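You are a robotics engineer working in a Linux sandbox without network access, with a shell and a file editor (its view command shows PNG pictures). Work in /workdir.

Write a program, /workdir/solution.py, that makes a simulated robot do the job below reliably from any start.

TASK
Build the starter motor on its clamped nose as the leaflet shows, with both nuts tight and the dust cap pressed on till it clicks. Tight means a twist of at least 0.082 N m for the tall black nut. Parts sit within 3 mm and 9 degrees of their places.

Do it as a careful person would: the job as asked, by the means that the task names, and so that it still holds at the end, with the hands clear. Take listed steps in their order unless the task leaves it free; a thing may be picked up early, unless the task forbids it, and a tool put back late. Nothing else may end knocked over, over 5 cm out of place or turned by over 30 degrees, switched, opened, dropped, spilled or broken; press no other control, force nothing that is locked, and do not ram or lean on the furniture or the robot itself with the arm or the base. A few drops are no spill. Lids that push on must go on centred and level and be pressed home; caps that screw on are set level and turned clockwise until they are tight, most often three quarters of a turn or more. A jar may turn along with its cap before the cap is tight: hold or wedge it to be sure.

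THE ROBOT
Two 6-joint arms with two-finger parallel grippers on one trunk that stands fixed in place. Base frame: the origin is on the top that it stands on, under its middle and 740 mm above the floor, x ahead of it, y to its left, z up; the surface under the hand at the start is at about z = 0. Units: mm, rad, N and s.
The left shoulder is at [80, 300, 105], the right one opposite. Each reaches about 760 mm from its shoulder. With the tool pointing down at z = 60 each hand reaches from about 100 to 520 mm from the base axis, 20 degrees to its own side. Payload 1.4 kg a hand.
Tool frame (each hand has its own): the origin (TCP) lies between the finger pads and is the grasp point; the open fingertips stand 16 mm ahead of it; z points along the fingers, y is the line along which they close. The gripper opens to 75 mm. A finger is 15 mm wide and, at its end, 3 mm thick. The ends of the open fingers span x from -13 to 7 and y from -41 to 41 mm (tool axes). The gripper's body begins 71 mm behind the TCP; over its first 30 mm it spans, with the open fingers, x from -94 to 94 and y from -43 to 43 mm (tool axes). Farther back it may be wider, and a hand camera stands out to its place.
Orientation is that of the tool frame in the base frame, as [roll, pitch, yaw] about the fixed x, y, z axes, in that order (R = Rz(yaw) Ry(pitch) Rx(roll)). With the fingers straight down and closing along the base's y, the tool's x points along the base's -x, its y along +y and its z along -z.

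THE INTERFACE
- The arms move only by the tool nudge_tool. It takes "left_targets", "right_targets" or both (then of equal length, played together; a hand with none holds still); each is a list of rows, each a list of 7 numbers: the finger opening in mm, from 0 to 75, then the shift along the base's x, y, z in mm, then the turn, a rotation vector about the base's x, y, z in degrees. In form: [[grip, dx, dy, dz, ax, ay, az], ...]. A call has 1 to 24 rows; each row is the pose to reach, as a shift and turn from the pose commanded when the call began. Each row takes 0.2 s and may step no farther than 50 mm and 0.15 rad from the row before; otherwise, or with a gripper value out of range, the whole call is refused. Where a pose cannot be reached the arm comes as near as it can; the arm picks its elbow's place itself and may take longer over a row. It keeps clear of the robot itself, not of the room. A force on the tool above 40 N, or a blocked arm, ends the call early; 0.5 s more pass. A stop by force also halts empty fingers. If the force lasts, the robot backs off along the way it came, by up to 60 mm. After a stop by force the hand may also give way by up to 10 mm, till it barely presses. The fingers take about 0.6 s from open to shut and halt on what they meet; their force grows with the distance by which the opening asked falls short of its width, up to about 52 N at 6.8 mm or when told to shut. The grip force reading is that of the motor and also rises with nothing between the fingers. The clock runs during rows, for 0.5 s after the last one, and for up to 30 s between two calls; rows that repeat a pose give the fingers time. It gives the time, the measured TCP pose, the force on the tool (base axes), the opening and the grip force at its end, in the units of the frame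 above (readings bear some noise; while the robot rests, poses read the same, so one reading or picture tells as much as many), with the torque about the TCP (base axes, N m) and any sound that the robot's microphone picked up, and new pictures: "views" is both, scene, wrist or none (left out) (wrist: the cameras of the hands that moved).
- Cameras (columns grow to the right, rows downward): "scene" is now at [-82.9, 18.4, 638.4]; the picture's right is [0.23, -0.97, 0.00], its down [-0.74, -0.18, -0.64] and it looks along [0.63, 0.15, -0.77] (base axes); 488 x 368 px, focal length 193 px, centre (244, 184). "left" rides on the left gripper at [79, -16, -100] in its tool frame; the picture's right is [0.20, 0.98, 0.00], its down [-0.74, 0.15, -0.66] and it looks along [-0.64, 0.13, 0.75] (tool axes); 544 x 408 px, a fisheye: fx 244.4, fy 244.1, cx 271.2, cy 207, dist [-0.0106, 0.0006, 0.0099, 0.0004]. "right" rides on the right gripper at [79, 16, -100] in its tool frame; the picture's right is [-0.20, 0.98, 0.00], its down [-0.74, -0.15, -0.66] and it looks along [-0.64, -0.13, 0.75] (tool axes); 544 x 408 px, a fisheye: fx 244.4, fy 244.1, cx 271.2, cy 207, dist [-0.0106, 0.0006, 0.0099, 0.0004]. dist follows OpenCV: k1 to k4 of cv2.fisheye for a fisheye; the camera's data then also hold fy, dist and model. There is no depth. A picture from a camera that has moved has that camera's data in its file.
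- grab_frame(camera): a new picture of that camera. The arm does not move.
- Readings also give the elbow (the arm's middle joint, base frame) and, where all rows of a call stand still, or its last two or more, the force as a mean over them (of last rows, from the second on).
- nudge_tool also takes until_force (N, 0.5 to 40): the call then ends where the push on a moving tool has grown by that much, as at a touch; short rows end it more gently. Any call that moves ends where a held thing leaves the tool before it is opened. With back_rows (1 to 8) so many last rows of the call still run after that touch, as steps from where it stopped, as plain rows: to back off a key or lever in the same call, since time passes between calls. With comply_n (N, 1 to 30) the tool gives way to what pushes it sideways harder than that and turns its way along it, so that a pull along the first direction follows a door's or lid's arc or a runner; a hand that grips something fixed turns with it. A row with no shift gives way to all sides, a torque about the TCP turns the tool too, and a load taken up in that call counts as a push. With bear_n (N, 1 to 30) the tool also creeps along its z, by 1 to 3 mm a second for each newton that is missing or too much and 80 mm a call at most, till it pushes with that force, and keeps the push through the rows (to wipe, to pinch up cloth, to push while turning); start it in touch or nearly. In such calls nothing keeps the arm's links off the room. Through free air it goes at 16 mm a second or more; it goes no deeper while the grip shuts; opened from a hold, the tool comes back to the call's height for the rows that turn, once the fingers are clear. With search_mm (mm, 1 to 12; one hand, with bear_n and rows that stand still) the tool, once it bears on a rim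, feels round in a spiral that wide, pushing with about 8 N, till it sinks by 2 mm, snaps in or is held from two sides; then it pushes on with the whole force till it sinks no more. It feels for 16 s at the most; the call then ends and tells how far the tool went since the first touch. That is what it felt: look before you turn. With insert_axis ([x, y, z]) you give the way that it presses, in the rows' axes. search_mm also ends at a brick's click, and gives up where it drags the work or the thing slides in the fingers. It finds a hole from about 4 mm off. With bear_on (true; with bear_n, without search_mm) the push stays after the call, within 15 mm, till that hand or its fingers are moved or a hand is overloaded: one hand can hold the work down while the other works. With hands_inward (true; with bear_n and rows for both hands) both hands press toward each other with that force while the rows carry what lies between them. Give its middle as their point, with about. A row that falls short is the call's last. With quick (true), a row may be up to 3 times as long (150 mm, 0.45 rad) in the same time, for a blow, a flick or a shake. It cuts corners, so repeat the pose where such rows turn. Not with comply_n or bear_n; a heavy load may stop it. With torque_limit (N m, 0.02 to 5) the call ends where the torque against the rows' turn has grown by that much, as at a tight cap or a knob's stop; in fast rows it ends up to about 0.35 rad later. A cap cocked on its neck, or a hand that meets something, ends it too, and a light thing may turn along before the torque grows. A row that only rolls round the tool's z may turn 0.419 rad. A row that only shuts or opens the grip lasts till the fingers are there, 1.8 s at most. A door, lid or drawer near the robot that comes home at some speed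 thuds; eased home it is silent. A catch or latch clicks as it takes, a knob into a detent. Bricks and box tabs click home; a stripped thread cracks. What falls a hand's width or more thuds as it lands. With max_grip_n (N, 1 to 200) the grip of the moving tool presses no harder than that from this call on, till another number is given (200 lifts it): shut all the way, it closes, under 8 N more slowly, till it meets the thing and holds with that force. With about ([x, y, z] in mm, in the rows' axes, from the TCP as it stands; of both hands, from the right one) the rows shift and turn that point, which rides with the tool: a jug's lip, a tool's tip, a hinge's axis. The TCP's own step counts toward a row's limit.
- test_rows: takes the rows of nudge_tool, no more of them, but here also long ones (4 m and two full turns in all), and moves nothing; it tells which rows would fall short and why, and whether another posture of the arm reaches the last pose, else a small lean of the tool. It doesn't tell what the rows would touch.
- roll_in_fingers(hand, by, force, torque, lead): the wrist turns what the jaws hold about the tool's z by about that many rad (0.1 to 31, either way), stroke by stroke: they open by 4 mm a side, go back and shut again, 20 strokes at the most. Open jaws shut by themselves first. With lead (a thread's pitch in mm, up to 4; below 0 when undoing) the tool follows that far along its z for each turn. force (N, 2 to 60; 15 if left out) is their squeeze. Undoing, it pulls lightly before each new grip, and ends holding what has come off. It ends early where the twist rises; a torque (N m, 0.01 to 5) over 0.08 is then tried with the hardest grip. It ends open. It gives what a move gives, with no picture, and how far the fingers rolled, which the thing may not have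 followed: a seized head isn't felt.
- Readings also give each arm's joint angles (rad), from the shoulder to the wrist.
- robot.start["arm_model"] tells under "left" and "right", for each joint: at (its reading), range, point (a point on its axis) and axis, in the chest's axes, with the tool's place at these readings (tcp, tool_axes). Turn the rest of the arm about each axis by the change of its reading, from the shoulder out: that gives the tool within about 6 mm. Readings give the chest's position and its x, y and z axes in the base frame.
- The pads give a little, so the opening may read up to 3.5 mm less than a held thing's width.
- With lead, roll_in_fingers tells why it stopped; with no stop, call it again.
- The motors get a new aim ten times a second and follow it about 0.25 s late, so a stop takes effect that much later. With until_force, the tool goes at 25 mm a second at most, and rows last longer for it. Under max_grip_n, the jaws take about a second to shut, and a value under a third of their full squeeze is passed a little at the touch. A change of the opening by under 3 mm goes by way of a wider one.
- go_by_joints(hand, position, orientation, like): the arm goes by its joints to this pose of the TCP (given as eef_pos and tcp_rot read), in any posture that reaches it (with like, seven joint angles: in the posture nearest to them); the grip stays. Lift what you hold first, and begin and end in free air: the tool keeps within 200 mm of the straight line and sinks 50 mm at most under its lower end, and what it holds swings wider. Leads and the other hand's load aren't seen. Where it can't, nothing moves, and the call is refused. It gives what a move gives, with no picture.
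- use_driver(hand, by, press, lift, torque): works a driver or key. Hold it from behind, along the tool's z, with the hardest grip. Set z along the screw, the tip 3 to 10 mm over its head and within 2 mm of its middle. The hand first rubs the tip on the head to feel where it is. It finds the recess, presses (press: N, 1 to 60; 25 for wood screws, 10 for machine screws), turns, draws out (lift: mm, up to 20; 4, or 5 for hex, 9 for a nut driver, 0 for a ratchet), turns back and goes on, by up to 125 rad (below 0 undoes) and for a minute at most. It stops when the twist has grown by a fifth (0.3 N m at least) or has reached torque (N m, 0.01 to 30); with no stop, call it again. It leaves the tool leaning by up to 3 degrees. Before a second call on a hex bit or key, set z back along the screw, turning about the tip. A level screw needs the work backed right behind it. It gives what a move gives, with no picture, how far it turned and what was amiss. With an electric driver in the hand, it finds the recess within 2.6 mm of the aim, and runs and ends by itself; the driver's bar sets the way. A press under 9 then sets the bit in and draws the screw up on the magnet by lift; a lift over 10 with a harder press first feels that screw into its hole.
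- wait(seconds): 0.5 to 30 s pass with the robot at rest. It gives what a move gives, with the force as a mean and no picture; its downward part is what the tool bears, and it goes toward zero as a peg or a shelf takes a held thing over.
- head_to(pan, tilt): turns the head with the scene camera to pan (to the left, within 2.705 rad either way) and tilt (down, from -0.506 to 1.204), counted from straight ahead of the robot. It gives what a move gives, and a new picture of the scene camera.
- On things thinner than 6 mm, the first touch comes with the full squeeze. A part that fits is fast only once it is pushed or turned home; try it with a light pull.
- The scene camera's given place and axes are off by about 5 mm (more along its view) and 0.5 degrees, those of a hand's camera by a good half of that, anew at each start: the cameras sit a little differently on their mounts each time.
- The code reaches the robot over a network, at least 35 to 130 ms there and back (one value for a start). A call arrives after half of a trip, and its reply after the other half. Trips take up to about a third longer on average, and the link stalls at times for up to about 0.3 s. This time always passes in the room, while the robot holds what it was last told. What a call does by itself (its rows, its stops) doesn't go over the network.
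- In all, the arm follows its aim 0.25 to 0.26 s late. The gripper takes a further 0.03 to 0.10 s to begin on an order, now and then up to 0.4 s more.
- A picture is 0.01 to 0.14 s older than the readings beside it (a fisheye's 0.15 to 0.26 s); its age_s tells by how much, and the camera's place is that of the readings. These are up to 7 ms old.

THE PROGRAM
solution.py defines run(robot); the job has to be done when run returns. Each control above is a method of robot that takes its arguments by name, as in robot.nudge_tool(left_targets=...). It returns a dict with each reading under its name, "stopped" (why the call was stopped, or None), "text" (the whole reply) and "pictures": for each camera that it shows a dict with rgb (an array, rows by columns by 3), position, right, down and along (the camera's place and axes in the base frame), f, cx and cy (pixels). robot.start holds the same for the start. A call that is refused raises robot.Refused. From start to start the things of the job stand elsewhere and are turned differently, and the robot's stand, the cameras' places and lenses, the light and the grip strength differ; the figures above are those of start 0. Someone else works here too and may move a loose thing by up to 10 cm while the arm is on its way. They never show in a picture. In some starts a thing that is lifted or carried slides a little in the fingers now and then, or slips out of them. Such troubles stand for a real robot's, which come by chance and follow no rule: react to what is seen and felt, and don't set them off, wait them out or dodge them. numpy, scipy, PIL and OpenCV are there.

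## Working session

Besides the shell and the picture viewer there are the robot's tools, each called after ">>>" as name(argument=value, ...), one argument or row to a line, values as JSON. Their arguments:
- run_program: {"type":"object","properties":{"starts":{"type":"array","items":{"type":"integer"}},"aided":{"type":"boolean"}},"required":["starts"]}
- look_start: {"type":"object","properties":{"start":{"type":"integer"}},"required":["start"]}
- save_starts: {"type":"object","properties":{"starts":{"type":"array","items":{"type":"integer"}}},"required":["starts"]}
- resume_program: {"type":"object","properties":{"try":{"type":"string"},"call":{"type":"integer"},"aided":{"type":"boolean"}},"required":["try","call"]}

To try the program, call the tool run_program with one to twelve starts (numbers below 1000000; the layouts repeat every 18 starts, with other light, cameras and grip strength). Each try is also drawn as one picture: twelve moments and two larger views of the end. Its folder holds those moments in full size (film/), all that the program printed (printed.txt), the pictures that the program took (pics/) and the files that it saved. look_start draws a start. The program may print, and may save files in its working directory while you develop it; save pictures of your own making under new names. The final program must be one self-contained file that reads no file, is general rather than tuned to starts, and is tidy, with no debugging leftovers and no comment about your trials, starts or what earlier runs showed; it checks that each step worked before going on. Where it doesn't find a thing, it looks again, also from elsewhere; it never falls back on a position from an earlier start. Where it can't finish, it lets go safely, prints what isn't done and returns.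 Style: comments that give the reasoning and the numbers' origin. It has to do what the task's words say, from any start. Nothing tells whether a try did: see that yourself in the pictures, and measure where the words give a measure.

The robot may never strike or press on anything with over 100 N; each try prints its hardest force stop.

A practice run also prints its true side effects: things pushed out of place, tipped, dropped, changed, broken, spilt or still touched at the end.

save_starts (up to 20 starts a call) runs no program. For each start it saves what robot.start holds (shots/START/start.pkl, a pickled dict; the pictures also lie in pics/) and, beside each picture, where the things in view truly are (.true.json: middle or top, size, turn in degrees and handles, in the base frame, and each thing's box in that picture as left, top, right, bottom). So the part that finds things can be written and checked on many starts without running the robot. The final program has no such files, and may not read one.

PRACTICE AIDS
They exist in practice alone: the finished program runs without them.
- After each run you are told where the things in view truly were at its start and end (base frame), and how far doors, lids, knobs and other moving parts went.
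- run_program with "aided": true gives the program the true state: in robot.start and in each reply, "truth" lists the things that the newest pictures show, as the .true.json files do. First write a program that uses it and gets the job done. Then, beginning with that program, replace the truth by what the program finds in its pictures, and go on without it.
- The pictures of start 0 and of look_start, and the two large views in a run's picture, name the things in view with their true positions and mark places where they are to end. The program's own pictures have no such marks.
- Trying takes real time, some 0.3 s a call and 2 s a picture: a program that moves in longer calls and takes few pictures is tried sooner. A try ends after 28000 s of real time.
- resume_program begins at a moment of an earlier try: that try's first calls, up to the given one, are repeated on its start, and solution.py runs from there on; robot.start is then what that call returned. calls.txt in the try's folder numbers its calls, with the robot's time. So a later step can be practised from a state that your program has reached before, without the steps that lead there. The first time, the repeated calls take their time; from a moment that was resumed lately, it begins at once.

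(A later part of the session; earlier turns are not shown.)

```bash
cd /workdir/dev; wc -l src/*.py *.py; cat src/a_geometry.py src/b_shapes.py
```

```text
   219 src/a_geometry.py
   133 src/b_shapes.py
    99 src/c_parts.py
   218 src/d_views.py
   140 src/e_fit.py
   101 src/f_find.py
   179 src/g_arm.py
   105 src/h_plan.py
   152 src/i_fit.py
    97 src/k_job.py
  1443 S.py
    79 ba.py
    82 base.py
    10 build.py
    30 dv.py
     8 ed.py
    88 errmodel.py
   112 exp1.py
    33 exp2.py
    25 exp3.py
    19 gt.py
     9 l.py
     7 m.py
    24 offs.py
   227 old_views_with_mosaic.py
    40 pick_survey.py
    12 refine_poses.py
   107 shp.py
    26 surv.py
    23 t.py
     5 t2.py
    18 t_find.py
    28 util.py
   106 wrap.py
    15 x.py
    21 x_lib.py
  4040 total
"""Builds the starter motor on its clamped nose.

The arms read their own pose only to about a centimetre, while the parts fit with half a
millimetre of play. So the program first calibrates both arms on the mottled bench top and maps
it, and from then on steers by the hand cameras: outline models of the part and of the motor are
fitted to the same picture, and the hand makes good the difference. Touch tells how deep a part
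went. Lengths are in mm and angles in rad; a pose is a 4x4 matrix in the frame of the map, whose
plane z = 0 is the bench top.
"""
import itertools

import cv2
import numpy as np
from scipy.spatial import ConvexHull
from scipy.spatial.transform import Rotation

# ---------------------------------------------------------------------------------------------
# Poses
# ---------------------------------------------------------------------------------------------
X, Y, Z = 0, 1, 2
DEG = np.pi / 180


def shift(x=0.0, y=0.0, z=0.0):
    """A translation; arrays give a stack of poses, here and in the functions below."""
    pose = np.tile(np.eye(4), np.broadcast(x, y, z).shape + (1, 1))
    pose[..., X, 3], pose[..., Y, 3], pose[..., Z, 3] = x, y, z
    return pose


def turn(axis, angle):
    pose = np.tile(np.eye(4), np.shape(angle) + (1, 1))
    i, j = (axis + 1) % 3, (axis + 2) % 3
    pose[..., i, i] = pose[..., j, j] = np.cos(angle)
    pose[..., j, i] = np.sin(angle)
    pose[..., i, j] = -pose[..., j, i]
    return pose


def inverse(pose):
    return np.linalg.inv(pose)


def apply(pose, points):
    return np.asarray(points, float) @ pose[:3, :3].T + pose[:3, 3]


def from_vector(vector):
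    """The pose for a shift and a rotation vector."""
    pose = shift(*vector[:3])
    pose[:3, :3] = cv2.Rodrigues(np.array(vector[3:], float))[0]
    return pose


def difference(to, start):
    """Shift and rotation vector, in the map's axes, that lead from one pose to another."""
    rotation = to[..., :3, :3] @ np.swapaxes(start[..., :3, :3], -1, -2)
    return np.concatenate([to[..., :3, 3] - start[..., :3, 3],
                           Rotation.from_matrix(rotation).as_rotvec()], -1)


def moved(pose, step):
    """The reverse of difference()."""
    return about(pose[:3, 3], from_vector(step)) @ pose


def about(point, move):
    """The same move with its turn taken about a point."""
    return shift(*point) @ move @ shift(*-point)


def length(vectors):
    return np.linalg.norm(vectors, axis=-1)


def unit(vectors):
    return vectors / (length(vectors)[..., None] + 1e-12)


def yaw_of(pose):
    return np.arctan2(pose[Y, X], pose[X, X])


def tilt_of(pose):
    return np.arccos(np.clip(pose[Z, Z], -1, 1))


def hand_pose(heading, lean):
    """Fingers down, their tips swung toward the heading by the lean; the camera trails."""
    return turn(Z, heading) @ turn(Y, np.pi - lean)


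# ---------------------------------------------------------------------------------------------
# Kinematics. The lengths and ranges are those of robot.start["arm_model"], restated for the
# arm stretched straight up, so that both arms share them.
# ---------------------------------------------------------------------------------------------
SHOULDER = np.array([60.1, 300.0, 105.0])
AXES = (Z, Y, Y, Y, X, Z)
LINKS = shift([20.2, 0, -60, 0, 0, 44.05], 0, [0, 264, 244.8, 73.9, 0, 166.35])
JOINT_MIN = np.array([-2.583, -1.536, 0.035, -1.536, -1.536, -2.059])
JOINT_MAX = np.array([2.583, 2.059, 3.054, 1.536, 1.536, 2.059])


def chain(base, joints):
    """The frames at the six joints and, last, that of the tool."""
    frames = [np.broadcast_to(base, joints.shape[:-1] + (4, 4))]
    for i, axis in enumerate(AXES):
        frames.append(frames[-1] @ turn(axis, joints[..., i]) @ LINKS[i])
    return np.stack(frames, -3)


def solve_joints(base, tool):
    """Joint angles for a tool pose, elbow up; NaN beyond the arm's length.

    The last two axes meet in the plane of the arm, which leaves a planar two-link problem."""
    wrist = inverse(base) @ tool @ inverse(LINKS[5])
    swing = np.arctan2(wrist[..., Y, 3], wrist[..., X, 3])
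    wrist = inverse(LINKS[0]) @ turn(Z, -swing) @ wrist
    pitch = np.arctan2(wrist[..., X, Z], wrist[..., Z, Z]) % (2 * np.pi)
    out = wrist[..., X, 3] - LINKS[3, Z, 3] * np.sin(pitch)
    up = wrist[..., Z, 3] - LINKS[3, Z, 3] * np.cos(pitch)
    upper, fore = length(LINKS[1:3, :3, 3])
    with np.errstate(invalid="ignore"):
        bend = np.arccos((out ** 2 + up ** 2 - upper ** 2 - fore ** 2) / (2 * upper * fore))
    shoulder = np.arctan2(out, up) - np.arctan2(fore * np.sin(bend), upper + fore * np.cos(bend))
    elbow = bend - np.arctan2(LINKS[2, X, 3], LINKS[2, Z, 3])
    return np.stack([swing, shoulder, elbow, pitch - shoulder - elbow,
                     -np.arcsin(np.clip(wrist[..., Y, Z], -1, 1)),
                     np.arctan2(wrist[..., Y, X], wrist[..., Y, Y])], -1)


def joint_margin(joints):
    margin = np.minimum(joints - JOINT_MIN, JOINT_MAX - joints).min(-1)
    return np.nan_to_num(margin, nan=-1.0)


def gravity_torques(joints):
    """N m on each joint, for rough link masses; the calibration scales their effect."""
    frames = chain(np.eye(4), joints)
    at = frames[:, :3, 3]
    centres = np.vstack([(at[:5] + at[1:6]) / 2, apply(frames[6], [-25, 0, -95])])
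    weights = np.outer([0, 1.3, 0.9, 0.46, 0.37, 0.8], [0, 0, -9.81e-3])
    return np.array([np.cross(centres[i:] - at[i], weights[i:]).sum(0) @ frames[i, :3, axis]
                     for i, axis in enumerate(AXES)])


class ArmModel:
    """Where an arm truly is, given its readings.

    Its errors: zero offsets of the joints, the seat of the base, the seat of the camera, the
    joints' give per N m, and the slack of the wrist joints, which falls to the loaded side."""
    OFFSET, BASE, MOUNT, GIVE, SLACK = (slice(i, i + 6) for i in range(0, 30, 6))
    USUAL = np.r_[np.zeros(6), 0, 0, 0, 0, -0.015, 0, np.zeros(6),
                  0, 0.0007, 0.0003, 0.0037, 0.002, 0.002, 0, 0, 0, [0.0023] * 3]
    SPREAD = np.r_[0.025, 0.01, 0.01, 0.025, 0.025, 0.025, 2, 2, 2, 0.006, 0.006, 0,
                   [2.5] * 3, [0.003] * 3, 0, 0.0003, 0.0003, [0.0015] * 3, 0, 0, 0, [0.001] * 3]
    # What no calibration removes: above all the first joint's slack, which gravity doesn't load.
    SCATTER = np.array([0.0022, 0.0008, 0.0008, 0.001, 0.0015, 0.0015])

    def __init__(self, side, mount):
        self.nominal_base = shift(*SHOULDER * (1, 1 if side == "left" else -1, 1))
        self.nominal_mount = mount
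        self.errors = self.USUAL.copy()
        self.doubt = np.diag(self.SPREAD)       # columns: the errors' one-sigma directions

    def base(self, errors=None):
        return self.nominal_base @ from_vector((self.errors if errors is None else errors)[self.BASE])

    def mount(self, errors=None):
        return self.nominal_mount @ from_vector((self.errors if errors is None else errors)[self.MOUNT])

    def bend(self, torques, errors):
        return (errors[self.OFFSET] + errors[self.GIVE] * torques
                + errors[self.SLACK] * np.tanh(torques / 0.1))

    def true_joints(self, read):
        return read + self.bend(gravity_torques(read), self.errors)

    def read_joints(self, true):
        guess = true - self.errors[self.OFFSET]
        return true - self.bend(gravity_torques(guess), self.errors)

    def camera(self, read, scatter=0.0):
        return chain(self.base(), self.true_joints(read) + scatter)[6] @ self.mount()

    def camera_doubt(self, read):
        """How the camera moves for one sigma of each doubt, and then of each joint's scatter."""
        small = 1e-3
        torques = gravity_torques(read)
        trials = self.errors + small * np.vstack([self.doubt.T, np.zeros((6, len(self.errors)))])
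        joints = np.array([read + self.bend(torques, errors) for errors in trials])
        joints[-6:] += small * np.diag(self.SCATTER)
        tools = chain(np.array([self.base(errors) for errors in trials]), joints)[:, 6]
        cameras = tools @ np.array([self.mount(errors) for errors in trials])
        return difference(cameras, self.camera(read)).T / small


class Lens:
    """OpenCV's fisheye model."""

    def __init__(self, picture):
        self.focal = np.array([picture["f"], picture["fy"]])
        self.centre = np.array([picture["cx"], picture["cy"]])
        self.stretch = np.r_[picture["dist"][::-1], 1]

    def project(self, points):
        radius = np.hypot(points[..., X], points[..., Y]) + 1e-9
        angle = np.arctan2(radius, points[..., Z])
        scale = angle * np.polyval(self.stretch, angle ** 2) / radius
        return points[..., :2] * scale[..., None] * self.focal + self.centre

    def rays(self, pixels):
        flat = (pixels - self.centre) / self.focal
        angle = radius = length(flat)
        for _ in range(6):
            angle = radius / np.polyval(self.stretch, angle ** 2)
        return np.concatenate([unit(flat) * np.sin(angle)[..., None], np.cos(angle)[..., None]], -1)


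# ---------------------------------------------------------------------------------------------
# Shapes
# ---------------------------------------------------------------------------------------------
class Solid:
    """A convex body."""

    def __init__(self, corners):
        self.corners = np.array(corners, float)
        planes = np.unique(ConvexHull(self.corners).equations.round(5), axis=0)
        self.normals, self.offsets = planes[:, :3].T, planes[:, 3]
        self.low, self.high = self.corners.min(0), self.corners.max(0)

    def distance(self, points):
        """Never more than the true distance; negative inside."""
        return (points @ self.normals + self.offsets).max(-1)

    def crossing(self, points, eye):
        """At which fractions of their way the lines from the points to the eye enter and leave."""
        rate = (eye - points) @ self.normals + 1e-9
        at = -(points @ self.normals + self.offsets + 0.03) / rate
        return np.where(rate < 0, at, 0).max(1).clip(0), np.where(rate > 0, at, 1).min(1)

    def hides(self, points, eye):
        return np.less(*self.crossing(points, eye))


def block(xs, ys, zs):
    return list(itertools.product(xs, ys, zs))


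def outline(circles, count):
    """Corners of the convex line round some circles (x, y, radius), counter-clockwise."""
    circles = np.array(circles, float)
    angles = (np.arange(count) + 0.01) * 2 * np.pi / count
    outward = np.c_[np.cos(angles), np.sin(angles)]
    touched = circles[(outward @ circles[:, :2].T + circles[:, 2]).argmax(1)]
    corners = touched[:, :2] + touched[:, 2:] * outward
    return corners[length(corners - np.roll(corners, 1, 0)) > 1e-6]


def along_outline(circles, spacing, z):
    """Evenly spaced points on that line at the height z, and its directions there."""
    corners = outline(circles, 120)
    corners = np.c_[corners, np.full(len(corners), z)]
    sides = np.roll(corners, -1, 0) - corners
    run = np.r_[0, np.cumsum(length(sides))]
    count = max(6, round(run[-1] / spacing))
    places = (np.arange(count) + 0.5) * run[-1] / count
    side = np.searchsorted(run, places) - 1
    return corners[side] + unit(sides[side]) * (places - run[side])[:, None], unit(sides[side])


class Prism(Solid):
    """An upright prism round some circles, with round holes. A bare number stands for a circle
    about the axis; marks are the radii of rings that show on its top."""

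    def __init__(self, circles, bottom, top, holes=(), marks=(), show_foot=True, show_rim=True, spacing=None):
        self.circles = np.array([(0, 0, circles)] if np.isscalar(circles) else circles, float)
        self.holes = [(0, 0, hole) if np.isscalar(hole) else hole for hole in holes]
        self.bottom, self.top, self.show_rim = bottom, top, show_rim
        self.rim = outline(self.circles, 120)
        super().__init__([(*corner, z) for corner in outline(self.circles, 24) for z in (bottom, top)])
        self.spacing = spacing or np.clip(length(self.high - self.low) / 35, 0.8, 3)
        self.width = np.ptp(self.corners @ self.normals[:, abs(self.normals[Z]) < 0.5], axis=0).min()
        lines = [(self.circles, top, 1, 1), (self.circles, bottom, 1, -1)][:show_rim * (1 + show_foot)]
        lines += [([hole], z, -1, up) for hole in self.holes for z, up in ((top, 1), (bottom, -1))]
        lines += [([(0, 0, mark)], top, 0, 1) for mark in marks]
        rows = [np.zeros((0, 10))]
        for line, z, outward, up in lines:
            points, directions = along_outline(line, self.spacing, z)
            rows.append(np.c_[points, directions, outward * np.cross(directions, [0, 0, 1]),
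                              np.full(len(points), up)])
        self.points, self.directions, self.wall_normals, self.up = np.split(np.vstack(rows), [3, 6, 9], 1)

    def hides(self, points, eye):
        crossings = self.crossing(points, eye)
        hidden = np.less(*crossings)
        ends = np.array([points + (eye - points) * at[:, None] for at in crossings])
        for *centre, radius in self.holes:
            hidden &= length(ends[..., :2] - centre).max(0) > radius + 0.03
        return hidden

    def edges(self, eye):
        """Points on its edges and contour as seen from the eye, and the lines' directions."""
        if length(eye) > 150 * self.width:          # under two pixels wide
            return np.zeros((2, 0, 3))
        sight = eye - self.points
        # Where a wall looks thinner than about four pixels, its crease blurs into the contour.
        crease = ((sight * self.wall_normals).sum(1) > 0) & (sight[:, Z] * self.up[:, 0] > 0)
        thin = (self.top - self.bottom) * (sight * self.wall_normals).sum(1) < 0.015 * length(sight) ** 2
        uprights = self.rim
        if self.circles[0, 2] > 0:
            spokes = self.rim - eye[:2]
            ahead = spokes.mean(0)
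            bearing = np.arctan2(spokes @ (-ahead[Y], ahead[X]), spokes @ ahead)
            uprights = self.rim[[bearing.argmin(), bearing.argmax()]]
        heights = np.arange(self.bottom + 1, self.top - 0.9, self.spacing) if self.show_rim else []
        walls = np.c_[np.repeat(uprights, len(heights), 0), np.tile(heights, len(uprights))]
        keep = ~(crease & thin)
        return (np.vstack([self.points[keep], walls]),
                np.vstack([self.directions[keep], np.tile([0, 0, 1.0], (len(walls), 1))]))

    def skin(self):
        """Points on its wall, some 5 mm apart, to keep the hand away from."""
        heights = np.linspace(self.top, self.bottom, 1 + int((self.top - self.bottom + 2) / 6))
        return np.vstack([along_outline(self.circles, 5, z)[0] for z in heights])


STUD = 36.0     # from the motor's axis to either stud, along the x of the nose


def at_studs(radius):
    return [(STUD, 0, radius), (-STUD, 0, radius)]


def flange(radius, ear):
    return [(0, 0, radius)] + at_studs(ear)


def rectangle(xs, ys, angle=0.0):
    return apply(turn(Z, angle), block(xs, ys, [0]))


def hand_solids(gap, mount):
    """The fingers, the gripper's body, its motor and the camera on its stalk, in tool axes."""
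    finger = np.array(block((-6, 6), (0, 2.5), [16]) + block([7], (0, 26), [-60])
                      + block([-83], (0, 12), [-60])) + (0, gap / 2, 0)
    motor = [(*corner, z) for corner in outline([(-44, 0, 34)], 8) for z in (-90, -200)]
    camera = [*apply(mount, block((-10, 10), (-10, 10), (-22, -1))), *block([-20], (-8, 8), (-135, -115))]
    return [Solid(finger), Solid(finger * (1, -1, 1)), Solid(block((-94, 8), (-44, 44), (-92, -60))),
            Solid(motor), Solid(camera)]
```

```bash
cd /workdir/dev; cat src/c_parts.py src/d_views.py
```

```text
# ---------------------------------------------------------------------------------------------
# The parts. Sizes and colours were measured in close pictures. Each stands on z = 0 the way up
# that it goes in.
# ---------------------------------------------------------------------------------------------
class Kind:
    """What a part looks like.

    paint:    the ranges of lightness, warmth and greenness (see TONES) of its telling colour
    share:    how much of the part shows that colour, at the least
    level:    the height at which the colour lies, if not half way up
    symmetry: how often it repeats round its axis; 0 if it is round
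    rack:     what it is laid out on, and how high"""

    def __init__(self, name, prisms, paint=None, share=0.65, level=None, symmetry=0, rack=None):
        self.name, self.prisms, self.share, self.symmetry, self.rack = name, prisms, share, symmetry, rack
        self.paint = paint
        corners = np.vstack([prism.corners for prism in prisms])
        self.hull = corners[ConvexHull(corners).vertices]
        self.height = corners[:, Z].max()
        self.radius = length(corners[:, :2]).max()
        self.middle = np.array([0, 0, self.height / 2])
        self.mark = self.middle if level is None else np.array([0, 0, level])
        self.size = length(corners - self.middle).max()
        self.skin = np.vstack([prism.skin() for prism in prisms])

    def painted(self, tones):
        low, high = np.transpose(self.paint)
        return cv2.inRange(np.float32(tones), low, high) > 0

    def rests(self):
        """The ways that it can rest on the bench, with its colour over the origin; usual ones first."""
        poses = [shift(z=self.rack[1])] if self.rack else []
        poses.append(np.eye(4))
        if self.height > 1.5 * self.radius and self is not NOSE:
            for roll in [0] + [np.pi / 2] * (self.symmetry == 2):
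                lying = turn(Y, np.pi / 2) @ turn(Z, roll) @ shift(*-self.mark)
                poses.append(shift(z=-apply(lying, self.hull)[:, Z].min()) @ lying)
        return poses


BRUSH_ANGLES = np.array([45, 135, 225, 315]) * DEG
BRUSH_HOLDER = [((12.2, 24.5), (4.45, 5.75)), ((12.2, 24.5), (-5.75, -4.45)), ((23.2, 24.5), (-4.45, 4.45))]
HEXAGON = [(6.9 * np.sin(angle), 6.9 * np.cos(angle), 0) for angle in np.arange(6) * 60 * DEG]

PEG = Kind("peg", [Prism(5.5, 0, 14), Prism(2.5, 14, 17)])
GASKET_REST = Kind("gasket rest", [Prism(rectangle((-46, 46), (-20, 20)), 0, 11)])
HOLDER = Kind("armature holder", [Prism(rectangle((-30, 30), (-30, 30)), 0, 32, [5.1])],
              [(-0.25, 0.4), (0.5, 0.9), (0, 0.1)], level=32, symmetry=4)
NOSE = Kind("nose", [Prism(rectangle((-62, 62), (-45, 45)), 0, 6), Prism(30, 6, 22),
                     Prism(24, 22, 48, [5.1], show_foot=False), Prism(flange(28.6, 8.3), 44, 50, [14]),
                     Prism(19.2, 50, 53, [14]), Prism(15, 48, 53, [13.2], show_rim=False),
                     *(Prism([stud], 50, 144) for stud in at_studs(2.75))],
            [(-1.3, -0.1), (-0.45, -0.15), (-0.06, 0.01)], share=0.1, level=6, symmetry=2)
LARGE_BEARING = Kind("large black bearing", [Prism(12.85, 0.2, 9.9, [5.4], [7.2, 10.7])],
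                     [(-1.4, 0.5), (0.005, 0.09), (-0.035, -0.004)], share=0.45, level=9)
GASKET = Kind("green starter gasket", [Prism(flange(28.1, 7.6), 0, 2, [20.6, *at_studs(3.4)])],
              [(-1, 0.5), (-0.3, 0.4), (0.15, 0.7)], symmetry=2, rack=(GASKET_REST, 11))
ARMATURE = Kind("starter armature", [Prism(4.7, 0, 27), Prism(14, 27, 71, show_rim=False),
                                     Prism(18.7, 35.4, 58.7), Prism(9.9, 72, 86, show_foot=False),
                                     Prism(6, 86, 87, show_foot=False), Prism(3.75, 87, 107, show_foot=False)],
                [(-1.3, 0.6), (0.3, 1.4), (-0.35, -0.1)], share=0.5, level=66)
CAN = Kind("black magnet can", [Prism(27, 0, 50, [20.3])], [(-4, -0.6), (-0.15, 0.1), (-0.08, 0.08)])
PLATE = Kind("brown brush plate", [Prism(flange(28.6, 7.7), 0, 3, [11, *at_studs(3.3)]),
                                   *(Prism(rectangle(*wall, angle), 3, 9, spacing=3)
                                     for angle in BRUSH_ANGLES for wall in BRUSH_HOLDER)],
             [(-1.2, 0.1), (0.4, 1.1), (-0.12, 0.15)], symmetry=2)
BRUSH = Kind("carbon brush", [Prism(rectangle((-5.9, 5.9), (-3.9, 3.9)), 0, 14.8)],
             [(-1.9, -0.3), (0.075, 0.26), (-0.08, 0)], share=0.45, symmetry=2)
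RED_WASHER = Kind("red thrust washer", [Prism(8.9, 0, 2, [4.25])],
                  [(-0.9, 0.3), (0.35, 1), (-0.5, -0.17)], rack=(PEG, 14))
COVER = Kind("alloy end cover", [Prism(28.5, 0, 19, [4.7]), Prism(flange(28.5, 9), 19, 23, [4.7, *at_studs(3.3)]),
                                 Prism(13.5, 23, 26.5, [11.6])],
             [(0.08, 0.9), (0, 0.11), (-0.03, 0.01)], level=23, symmetry=2)
SMALL_BEARING = Kind("small blue bearing", [Prism(10.85, 0.2, 8.9, [4.3], [6.2, 8.65])],
                     [(-0.6, 0.5), (-0.9, -0.1), (-0.16, -0.03)], share=0.5, level=9)
WASHER = Kind("steel stud washer", [Prism(8.35, 0, 2, [3.5])],
              [(0.1, 1), (0, 0.25), (-0.03, 0.02)], share=0.45, rack=(PEG, 14))
NUT = Kind("tall black nut", [Prism(HEXAGON, 0, 11, [3.15])],
           [(-3, -0.5), (-0.16, 0.06), (-0.07, 0.04)], share=0.45, symmetry=6)
CAP = Kind("orange dust cap", [Prism(16.4, 0, 13.5)], [(-1.6, 0.3), (0.95, 2.6), (-0.14, 0.25)])


class Thing:
    def __init__(self, kind, pose):
        self.kind, self.pose = kind, pose

    @property
    def middle(self):
        return apply(self.pose, self.kind.middle)

    @property
    def skin(self):
        return apply(self.pose, self.kind.skin)

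    def distance(self, points):
        points = apply(inverse(self.pose), points)
        return np.min([prism.distance(points) for prism in self.kind.prisms], 0)


# ---------------------------------------------------------------------------------------------
# Pictures, and calibration on the bench top
# ---------------------------------------------------------------------------------------------
MAP_LOW, MAP_HIGH = np.array([-96.0, -720.0]), np.array([768.0, 720.0])    # all within reach
# Lightness, warmth (red over blue) and greenness, from the logarithms of red, green and blue.
# Shading and exposure change only the first; a colour cast adds a constant to the others.
TONES = np.float32([[1 / 3, 1 / 3, 1 / 3], [1, 0, -1], [-0.5, 1, -0.5]])


def map_grid(cell, z=0.0):
    """The middles of the map's cells, indexed by x, then y."""
    xs, ys = (np.arange(low + cell / 2, high, cell) for low, high in zip(MAP_LOW, MAP_HIGH))
    return np.stack(np.broadcast_arrays(xs[:, None], ys, z), -1)


def blur(image, sigma):
    image = np.asarray(image, np.float32)
    if sigma < 8:
        return cv2.GaussianBlur(image, (0, 0), sigma)
    small = cv2.resize(image, None, fx=0.25, fy=0.25, interpolation=cv2.INTER_AREA)
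    return cv2.resize(blur(small, sigma / 4), image.shape[1::-1])


def grown(mask, cells):
    """The mask, grown by so many cells or, below zero, shrunk."""
    disc = cv2.getStructuringElement(cv2.MORPH_ELLIPSE, (2 * abs(cells) + 1,) * 2)
    return (cv2.dilate if cells > 0 else cv2.erode)(mask.astype(np.uint8), disc) > 0


def sample(image, pixels, how=cv2.INTER_LINEAR):
    """The image's values at a 2-D array of pixel positions; zero outside it."""
    return cv2.remap(image, pixels.astype(np.float32), None, how)


def camera_pose(picture):
    pose = shift(*picture["position"])
    axes = np.array([picture[axis] for axis in ("right", "down", "along")]).T
    pose[:3, :3] = Rotation.from_matrix(axes).as_matrix()
    return pose


def edge_field(rgb):
    """The direction across the picture's edges as (cos, sin) of twice its angle, times up to 100
    for a clear edge. In clutter it averages to nothing."""
    image = blur(rgb, 0.6)
    across, down = (cv2.Sobel(image, -1, *order, scale=1 / 8) for order in ((1, 0), (0, 1)))
    energy = (across ** 2 + down ** 2).sum(2)
    field = np.dstack([(across ** 2 - down ** 2).sum(2), 2 * (across * down).sum(2)])
    return (100 * field / (cv2.dilate(energy, np.ones((3, 3))) + 40)[..., None]).astype(np.int8)


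class View:
    """A hand camera's picture and the best estimate of where it was taken."""

    def __init__(self, picture, model, gap):
        self.rgb = np.ascontiguousarray(picture["rgb"])
        self.lens, self.model, self.gap = Lens(picture), model, gap
        self.read = solve_joints(model.nominal_base, camera_pose(picture) @ inverse(model.nominal_mount))
        self.pose = model.camera(self.read)
        self.hand = hand_solids(gap, model.nominal_mount)[:4]
        self.clear = self.clear_pixels(margin=6).astype(np.uint8)
        self.tones = self.bench = None
        self.edges = edge_field(self.rgb)

    @property
    def eye(self):
        return self.pose[:3, 3]

    @property
    def tool(self):
        return self.pose @ inverse(self.model.mount())

    def project(self, points):
        return self.lens.project(apply(inverse(self.pose), points))

    def clear_pixels(self, margin):
        """The pixels inside the image circle that the hand doesn't cover."""
        step = 4
        rows, columns = self.rgb.shape[:2]
        pixels = np.stack(np.meshgrid(np.arange(1.5, columns, step), np.arange(1.5, rows, step)), -1)
        mount = self.model.mount()
        far = apply(mount, 500 * self.lens.rays(pixels.reshape(-1, 2)))
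        covered = np.any([solid.hides(far, mount[:3, 3]) for solid in self.hand], 0)
        covered = covered.reshape(pixels.shape[:2]) | (length(pixels - self.lens.centre) > columns / 2)
        return ~grown(np.kron(covered, np.ones((step, step), bool)), margin)

    def sees(self, points):
        pixels = self.project(points).reshape(1, -1, 2)
        return sample(self.clear, pixels, cv2.INTER_NEAREST).reshape(np.shape(points)[:-1]) > 0

    def raw_tones(self):
        return cv2.transform(np.log(blur(self.rgb, 0.8) + 4), TONES)

    def find_bench(self, tint):
        """Marks the pixels that show bare bench, and restates the tones as against the bench's.

        The bench's warmth varies by about 0.015; that of the greyest part lies 0.06 above it."""
        tones = self.raw_tones() - np.float32([0, *tint])
        bench = (self.clear > 0) & (abs(tones[..., 1]) < 0.035) & (abs(tones[..., 2]) < 0.02)
        tones[..., 0] -= np.median(tones[bench if bench.sum() > 500 else self.clear > 0, 0])
        bench = grown(bench & (abs(tones[..., 0] + 0.15) < 0.5), -1)[..., None]
        tones -= blur(tones * bench, 20) / (blur(bench[..., 0], 20)[..., None] + 0.01)
        self.tones = tones.astype(np.float16)
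        self.bench = (self.clear > 0) & (abs(tones + (0.1, 0, 0)) < (0.35, 0.04, 0.025)).all(2)

    def ground_pixels(self, cell, z=0.0):
        """Where the map's cells show in the picture, and how many mm a pixel spans there."""
        coarse = map_grid(6, z)
        size = ((MAP_HIGH - MAP_LOW)[::-1] / cell).round().astype(int)
        grain = length(coarse - self.eye) ** 2 / max(self.eye[Z] - z, 1) / self.lens.focal[0]
        return (cv2.resize(self.project(coarse).astype(np.float32), size),
                cv2.resize(grain.astype(np.float32), size))

    def texture(self, cell, rough):
        """The bench's mottling seen from straight above, and its sharpness (zero if unseen).

        A rough match may use the low things on the bench too, which show from farther off."""
        bench = grown(self.bench, -1)
        mask = grown(grown(bench, 24), -24) & self.clear if rough else grown(grown(bench, 3), -6)
        pixels, grain = self.ground_pixels(cell)
        seen = (sample(mask.astype(np.uint8), pixels, cv2.INTER_NEAREST) > 0) & (grain < 1.9 * cell)
        tones = self.tones.astype(np.float32).clip(-0.3, 0.3)
        shade = sample(blur(tones[..., 0] - tones[..., 1], 0.4 * cell / grain.min()), pixels) * seen
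        fine, broad = (blur(shade, sigma) / (blur(seen, sigma) + 1e-4) for sigma in (0.9, 4.5))
        return (128 + 900 * (fine - broad) * seen).clip(0, 255).astype(np.uint8), seen / grain


def best_match(image, patch):
    """The offset of the patch from the middle of the image, in cells; None if it isn't there."""
    scores = cv2.matchTemplate(image, patch, cv2.TM_CCOEFF_NORMED)
    i, j = np.unravel_index(scores.argmax(), scores.shape)
    if scores[i, j] < 0.62 or min(i, j) == 0 or max(i, j) == len(scores) - 1:
        return None
    near = scores[i - 1:i + 2, j - 1:j + 2].astype(float)
    twist = (near[0, 0] + near[2, 2] - near[0, 2] - near[2, 0]) / 4
    curvature = np.array([[near[:, 1] @ (1, -2, 1), twist], [twist, near[1] @ (1, -2, 1)]])
    if np.linalg.det(curvature) < 0.05 * np.trace(curvature) ** 2 + 1e-9:       # a mere line
        return None
    slope = np.array([near[2, 1] - near[0, 1], near[1, 2] - near[1, 0]]) / 2
    return np.array([i, j]) - len(scores) // 2 - np.linalg.solve(curvature, slope)


def match_textures(views, cell, search):
    """Spots of the bench seen in two views: the two views' numbers and the rays to each spot."""
    half, reach = 13, round(search / cell)
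    spots = np.argwhere(np.ones(map_grid(cell * half).shape[:2])) * half
    images, sharpness = [], []
    for view in views:
        image, sharp = view.texture(cell, rough=search > 20)
        whole = cv2.blur(np.float32(sharp > 0), (2 * half + 1,) * 2) > 0.85
        images.append(np.pad(image, half + reach, constant_values=128))
        sharpness.append((sharp * whole)[spots[:, 0], spots[:, 1]])
    pairs, cells = [], []
    for spot, sharp in zip(spots, np.transpose(sharpness)):
        first, *others = np.argsort(-sharp)[:max(1, np.count_nonzero(sharp))]
        window = tuple(slice(start, start + 2 * (half + reach) + 1) for start in spot)
        for other in others:
            offset = best_match(images[other][window], images[first][window][reach:-reach, reach:-reach])
            if offset is not None:
                pairs.append((first, other))
                cells.append((spot, spot + offset))
    pairs = np.array(pairs, int).reshape(-1, 2)
    ground = np.pad(MAP_LOW + (np.reshape(cells, (-1, 2, 2)) + 0.5) * cell, ((0, 0), (0, 0), (0, 1)))
    poses = np.array([view.pose for view in views])[pairs]
    return pairs, np.einsum("nkji,nkj->nki", poses[..., :3, :3], ground - poses[..., :3, 3])


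def calibrate(views, passes):
    """Adjusts the arms' errors and the views' places till they agree on the bench's mottling.

    Each pass gives the size of a cell, how far to search and the error to expect of a match."""
    models = list(dict.fromkeys(view.model for view in views))
    priors = [model.errors for model in models]
    size = len(ArmModel.USUAL)
    shared = np.arange(size * len(models)).reshape(-1, size)
    own = shared.size + np.arange(6 * len(views)).reshape(-1, 6)
    unknowns = np.zeros(shared.size + own.size)
    information = np.eye(len(unknowns))
    effects = np.zeros((len(views), 6, len(unknowns)))
    for cell, search, error in passes:
        for view, effect, columns in zip(views, effects, own):
            effect[:, np.r_[shared[models.index(view.model)], columns]] = view.model.camera_doubt(view.read)
        pairs, rays = match_textures(views, cell, search)
        if len(pairs) < 6:
            break
        for tolerance in np.geomspace(max(search / 2, error), error, 7):
            poses = np.array([view.pose for view in views])[pairs]
            sight = np.einsum("nkij,nkj->nki", poses[..., :3, :3], rays)
            sight *= -poses[..., Z, 3:] / sight[..., Z:]
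            ground = poses[..., :2, 3] + sight[..., :2]
            misses = ground[:, 0] - ground[:, 1]
            slide = np.eye(3)[:2] - sight[..., :2, None] / sight[..., Z:, None] * (0, 0, 1)
            slopes = np.zeros((len(pairs), 2, len(views), 6))
            for end, sign in enumerate((1, -1)):
                slopes[np.arange(len(pairs)), :, pairs[:, end]] = sign * np.concatenate(
                    [slide[:, end], np.cross(sight[:, end, None], slide[:, end])], -1)
            weights = np.repeat(1 / error / (1 + (length(misses) / tolerance) ** 2), 2)
            slopes = slopes.reshape(len(weights), -1) * weights[:, None]
            effect = effects.reshape(-1, len(unknowns))
            information = np.eye(len(unknowns)) + effect.T @ (slopes.T @ slopes) @ effect
            gradient = unknowns + effect.T @ (slopes.T @ (misses.ravel() * weights))
            unknowns -= np.linalg.solve(information, gradient)
            for model, prior, columns in zip(models, priors, shared):
                model.errors = prior + model.doubt @ unknowns[columns]
            for view, columns in zip(views, own):
                view.pose = view.model.camera(view.read, ArmModel.SCATTER * unknowns[columns])
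    for model, columns in zip(models, shared):
        model.doubt = model.doubt @ np.linalg.cholesky(inverse(information)[np.ix_(columns, columns)])


def bench_tint(views):
    """The bench's warmth and greenness in one camera: it fills most of the space before the robot."""
    ground = map_grid(12).reshape(-1, 3)
    ground = ground[(abs(ground[:, :2] - (290, 0)) < (150, 300)).all(1)]
    tones = [sample(view.raw_tones(), view.project(ground)[None])[0, view.sees(ground)] for view in views]
    return np.median(np.vstack(tones), 0)[1:]
```

```bash
cd /workdir/dev; cat src/e_fit.py src/f_find.py
```

```text
# ---------------------------------------------------------------------------------------------
# Fitting outlines to pictures
# ---------------------------------------------------------------------------------------------
def unhidden(points, eye, solids, pose):
    """Which of the points the eye sees past some solids."""
    points, eye = apply(inverse(pose), points), apply(inverse(pose), eye)
    sight = unit(points - eye)
    seen = np.ones(len(points), bool)
    for solid in solids:
        middle, size = (solid.low + solid.high) / 2, length(solid.high - solid.low) / 2
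        near = np.flatnonzero(seen & ((sight @ (middle - eye)) ** 2 > length(middle - eye) ** 2 - size ** 2))
        if len(near):
            seen[near] = ~solid.hides(points[near], eye)
    return seen


def in_sight(view, points, things):
    """Which of the points show in the view, a good millimetre clear of the fingers' outline."""
    pixels = view.project(points)
    seen = (length(pixels - view.lens.centre) < view.rgb.shape[1] / 2 - 8) & (
        abs(pixels[:, Y] - len(view.rgb) / 2) < len(view.rgb) / 2 - 4)
    for side in (-1.2, 1.2):
        seen[seen] = unhidden(points[seen], view.eye, view.hand, view.tool @ shift(0.6, side, 0.6))
    for thing in things:
        seen[seen] = unhidden(points[seen], view.eye, thing.kind.prisms, thing.pose)
    return seen


def visible_edges(view, things, others):
    points, directions = [], []
    for thing in things:
        for prism in thing.kind.prisms:
            at, along = prism.edges(apply(inverse(thing.pose), view.eye))
            points.append(apply(thing.pose, at))
            directions.append(along @ thing.pose[:3, :3].T)
    points, directions = np.vstack(points), np.vstack(directions)
    seen = in_sight(view, points, [*things, *others])
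    return points[seen], directions[seen]


def picture_normals(view, points, directions):
    pixels = view.project(points)
    return pixels, unit(view.project(points + 0.01 * directions) - pixels)[..., ::-1] * (1, -1)


def scan(things, views, shifts, others=()):
    """How well the things' outlines lie on edges (1 at best) for each of these shifts."""
    total, count = np.zeros(len(shifts)), 10
    for view in views:
        points, directions = visible_edges(view, things, others)
        every = 1 + len(points) // 400
        points, directions = points[::every], directions[::every]
        if len(points):
            across, down = picture_normals(view, points, directions)[1].T
            field = sample(np.float32(view.edges), view.project(points + shifts[:, None]))
            total += (field[..., 0] @ (across ** 2 - down ** 2) + field[..., 1] @ (2 * across * down)) / 100
            count += len(points)
    return total / count


def best_pose(kind, poses, views, shifts, others, tolls=0.0):
    """Of these poses under these shifts, the one that scores best after its toll."""
    scores = np.array([scan([Thing(kind, pose)], views, shifts, others) for pose in poses])
    i, j = np.unravel_index((scores - tolls).argmax(), scores.shape)
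    return shift(*shifts[j]) @ poses[i]


def score(things, views, others):
    return scan(things, views, np.zeros((1, 3)), others)[0]


def disc(radius, step):
    """A square grid of level shifts within a radius, the nearest first."""
    line = step * np.arange(-int(radius / step), int(radius / step) + 1)
    shifts = np.array(block(line, line, [0.0]))
    return shifts[np.argsort(length(shifts), kind="stable")][:np.sum(length(shifts) <= radius + 1e-6)]


def nearest_edges(image, pixels, normals, window):
    """How far along each normal the most likely edge lies, and its contrast."""
    steps = np.arange(-window - 1, window + 1.01, 0.5)
    profiles = sample(image, pixels[:, None] + normals[:, None] * steps[:, None], cv2.INTER_CUBIC)
    slopes = length(profiles[:, 2:] - profiles[:, :-2])
    before, here, after = slopes[:, :-2], slopes[:, 1:-1], slopes[:, 2:]
    merit = np.sqrt(here) * (here >= before) * (here >= after) * np.exp(-(steps[2:-2] / window) ** 2)
    best = np.arange(len(pixels)), merit.argmax(1)
    fraction = (before - after)[best] / ((before + after - 2 * here)[best] - 1e-6) / 4
    return steps[2:-2][best[1]] + fraction.clip(-0.5, 0.5), here[best] * (merit[best] > 0)


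def fit(things, views, centre, freedom, others=(), start=(0, 0, 0), windows=(3, 2.5, 2, 1.5, 1.5)):
    """The rigid move that lays the things' outlines on the pictures' edges.

    The columns of freedom are the shifts and turns about the centre that count as one sigma.
    The search begins at the shift start."""
    def move_by(step):
        return about(centre, from_vector(step))

    step = np.r_[start, 0, 0, 0]
    begun = [Thing(thing.kind, move_by(step) @ thing.pose) for thing in things]
    outlines = [(view, np.float32(view.rgb), *visible_edges(view, begun, others)) for view in views]
    for window in windows:
        rows = [np.zeros((0, 8))]
        move = move_by(step) @ shift(*-np.array(start))
        for view, image, points, directions in outlines:
            if len(points):
                points = apply(move, points)
                pixels, normals = picture_normals(view, points, directions @ move[:3, :3].T)
                by_shift = ((view.project(points[:, None] + 0.01 * np.eye(3)) - pixels[:, None])
                            @ normals[..., None])[..., 0] / 0.01
                slopes = np.c_[by_shift, np.cross(points - centre - step[:3], by_shift)]
                offsets, contrast = nearest_edges(image, pixels, normals, window)
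                rows.append(np.c_[slopes, offsets + slopes @ step, contrast])
        rows = np.vstack(rows)
        slopes, offsets, contrast = rows[:, :6], rows[:, 6], rows[:, 7]
        for _ in range(3):
            misses = (offsets - slopes @ step) / (0.4 * window)
            weights = contrast / np.hypot(contrast, 15) / (1 + misses ** 2)
            system = slopes @ freedom * weights[:, None]
            step = freedom @ np.linalg.solve(system.T @ system + np.eye(freedom.shape[1]),
                                             system.T @ (offsets * weights))
    return move_by(step)


def settle(thing, views, radius, others=(), any_turn=False, rise=0.0):
    """Finds a thing that rests on the bench near where it is thought to be; gives its score."""
    nearest = min(length(view.eye - thing.middle) for view in views)
    shifts = disc(radius, nearest / 220)
    upright = tilt_of(thing.pose) < 0.1
    period = 2 * np.pi / max(1, thing.kind.symmetry if upright else 1)
    turnable = thing.kind.symmetry or not upright
    count = int(np.ceil(period * thing.kind.size * 50 / nearest + 2)) if any_turn and turnable else 1
    turns = about(apply(thing.pose, thing.kind.mark), turn(Z, np.arange(count) * period / count))
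    thing.pose = best_pose(thing.kind, turns @ thing.pose, views, shifts, others)
    for _ in range(2):
        freedom = np.diag([3, 3, rise, 0, 0, 0.3 * bool(turnable)])
        thing.pose = fit([thing], views, thing.middle, freedom, others, windows=(2.5, 2, 1.5)) @ thing.pose
    return score([thing], views, others)


# ---------------------------------------------------------------------------------------------
# Finding the parts, and whatever else stands on the bench
# ---------------------------------------------------------------------------------------------
FOUND, CERTAIN = 0.2, 0.35      # a part's likeness is 0.35 to 0.75, that of other things under 0.25


def footprints(things, cell, margin):
    mask = np.zeros(map_grid(cell).shape[:2], np.uint8)
    for thing in things:
        cells = (apply(thing.pose, thing.kind.hull)[:, :2] - MAP_LOW) / cell
        cv2.fillConvexPoly(mask, cv2.convexHull(cells[:, ::-1].astype(np.int32)), 1)
    return grown(mask, int(np.ceil(margin / cell)))


def support(spot, things):
    """The height of what a part at this spot rests on: the nose's foot, the holder or the bench."""
    tops = [thing.kind.prisms[0].top for thing in things
            if thing.kind in (NOSE, HOLDER) and thing.distance([*spot[:2], 1]) < 0]
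    return max(tops, default=0)


def paint_share(thing, views, others):
    kind = thing.kind
    inner = apply(thing.pose, 0.75 * kind.skin[::1 + len(kind.skin) // 150] + 0.25 * kind.mark)
    shown = [kind.painted(sample(np.float32(view.tones), view.project(inner)[None]))
             [0, in_sight(view, inner, others)] for view in views]
    shown = np.concatenate(shown)
    return shown.sum() / (len(shown) + 1)


def likeness(thing, views, radius, others, any_turn=False):
    """Settles the thing on the pictures and tells how well outline and colour agree with them."""
    outline_score = settle(thing, views, radius, others, any_turn)
    return outline_score * min(1, paint_share(thing, views, others) / thing.kind.share) ** 2


def colour_spots(kind, views, z, allowed):
    """Where the views agree on a patch of the part's colour and size at this height, best first."""
    cell = 2 if kind.radius < 15 else 6
    votes, weights = 0, 0.05
    for view in views:
        pixels, grain = view.ground_pixels(cell, z)
        weight = sample(view.clear, pixels, cv2.INTER_NEAREST) / grain ** 2
        votes = votes + weight * sample(np.float32(kind.painted(view.tones)), pixels)
        weights = weights + weight
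    radius = np.sqrt(ConvexHull(kind.hull[:, :2]).volume / np.pi) / cell
    line = np.arange(-int(1.6 * radius), int(1.6 * radius) + 1)
    out = np.hypot(line, line[:, None]) / radius
    inside, around = out <= 1, (out > 1.15) & (out < 1.6)
    patch = cv2.filter2D(votes / weights, -1, inside / inside.sum() - around / around.sum()) * allowed
    peaks = np.argwhere((patch == cv2.dilate(patch, np.uint8(inside))) & (patch > 0.25 * kind.share))
    return MAP_LOW + (peaks[np.argsort(-patch[tuple(peaks.T)])] + 0.5) * cell


def find(kind, count, views, known, near=(0, 0), within=np.inf):
    """Up to so many parts of a kind that aren't among the known things."""
    cell = 2 if kind.radius < 15 else 6
    taken = footprints([thing for thing in known if thing.kind.paint and thing.kind not in (NOSE, HOLDER)], cell, 2)
    allowed = ~taken & (length(map_grid(cell)[..., :2] - near[:2]) < within)
    found = {}
    for rest in kind.rests():
        for spot in colour_spots(kind, views, apply(rest, kind.mark)[Z], allowed)[:count + 5]:
            thing = Thing(kind, shift(*spot, support(spot, known)) @ rest)
            others = [other for other in known if length(other.middle - thing.middle) < 3 * other.kind.size]
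            probes = thing.skin[::1 + len(kind.skin) // 12]
            nearest = sorted(views, key=lambda view: length(view.eye - thing.middle))
            clear = list(itertools.islice((view for view in nearest
                                           if in_sight(view, probes, others).mean() > 0.7), 4))
            merit = likeness(thing, clear, 2 + kind.size / 6, others, any_turn=True) if clear else 0
            rivals = [other for other in found if length(other.middle - thing.middle) < 1.3 * kind.size]
            if merit > max([FOUND] + [found[other] for other in rivals]):
                found = {thing: merit, **{other: found[other] for other in found if other not in rivals}}
            if sum(merit > CERTAIN for merit in found.values()) >= count:
                return sorted(found, key=found.get)[-count:]
    return sorted(found, key=found.get)[-count:]


def clutter(views, known):
    """Points on whatever else stands on the bench, such as the leaflets and the other kit.

    Space is free where views see the bench through it. The wooden racks are low, so above them
    wood counts as bench. Beyond the bench's edge nothing stands."""
    cell = 6
    low = [np.float32(view.bench) for view in views]
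    high = [np.float32(view.bench | grown(HOLDER.painted(view.tones), 2)) for view in views]
    points, filled = [], None
    for z in (0, 5, 10, 20, *range(30, 300, 15)):
        free, seen = 0, 0.3
        for view, bench in zip(views, low if z < 10 else high):
            pixels, grain = view.ground_pixels(cell, z)
            free = free + sample(bench, pixels) / grain
            seen = seen + sample(view.clear, pixels, cv2.INTER_NEAREST) / grain
        if filled is None:
            top = np.zeros(free.shape, np.uint8)
            cv2.fillConvexPoly(top, cv2.convexHull(np.argwhere(grown(free > 0.5 * seen, -2))[:, ::-1]), 1)
            filled = grown(top, -1) & ~footprints(known, cell, 5)
        filled &= grown(grown(free < 0.12 * seen, 1), -1)
        points.append(map_grid(cell, z)[filled & ~grown(filled, -1)])
    return np.vstack(points[1:])
```

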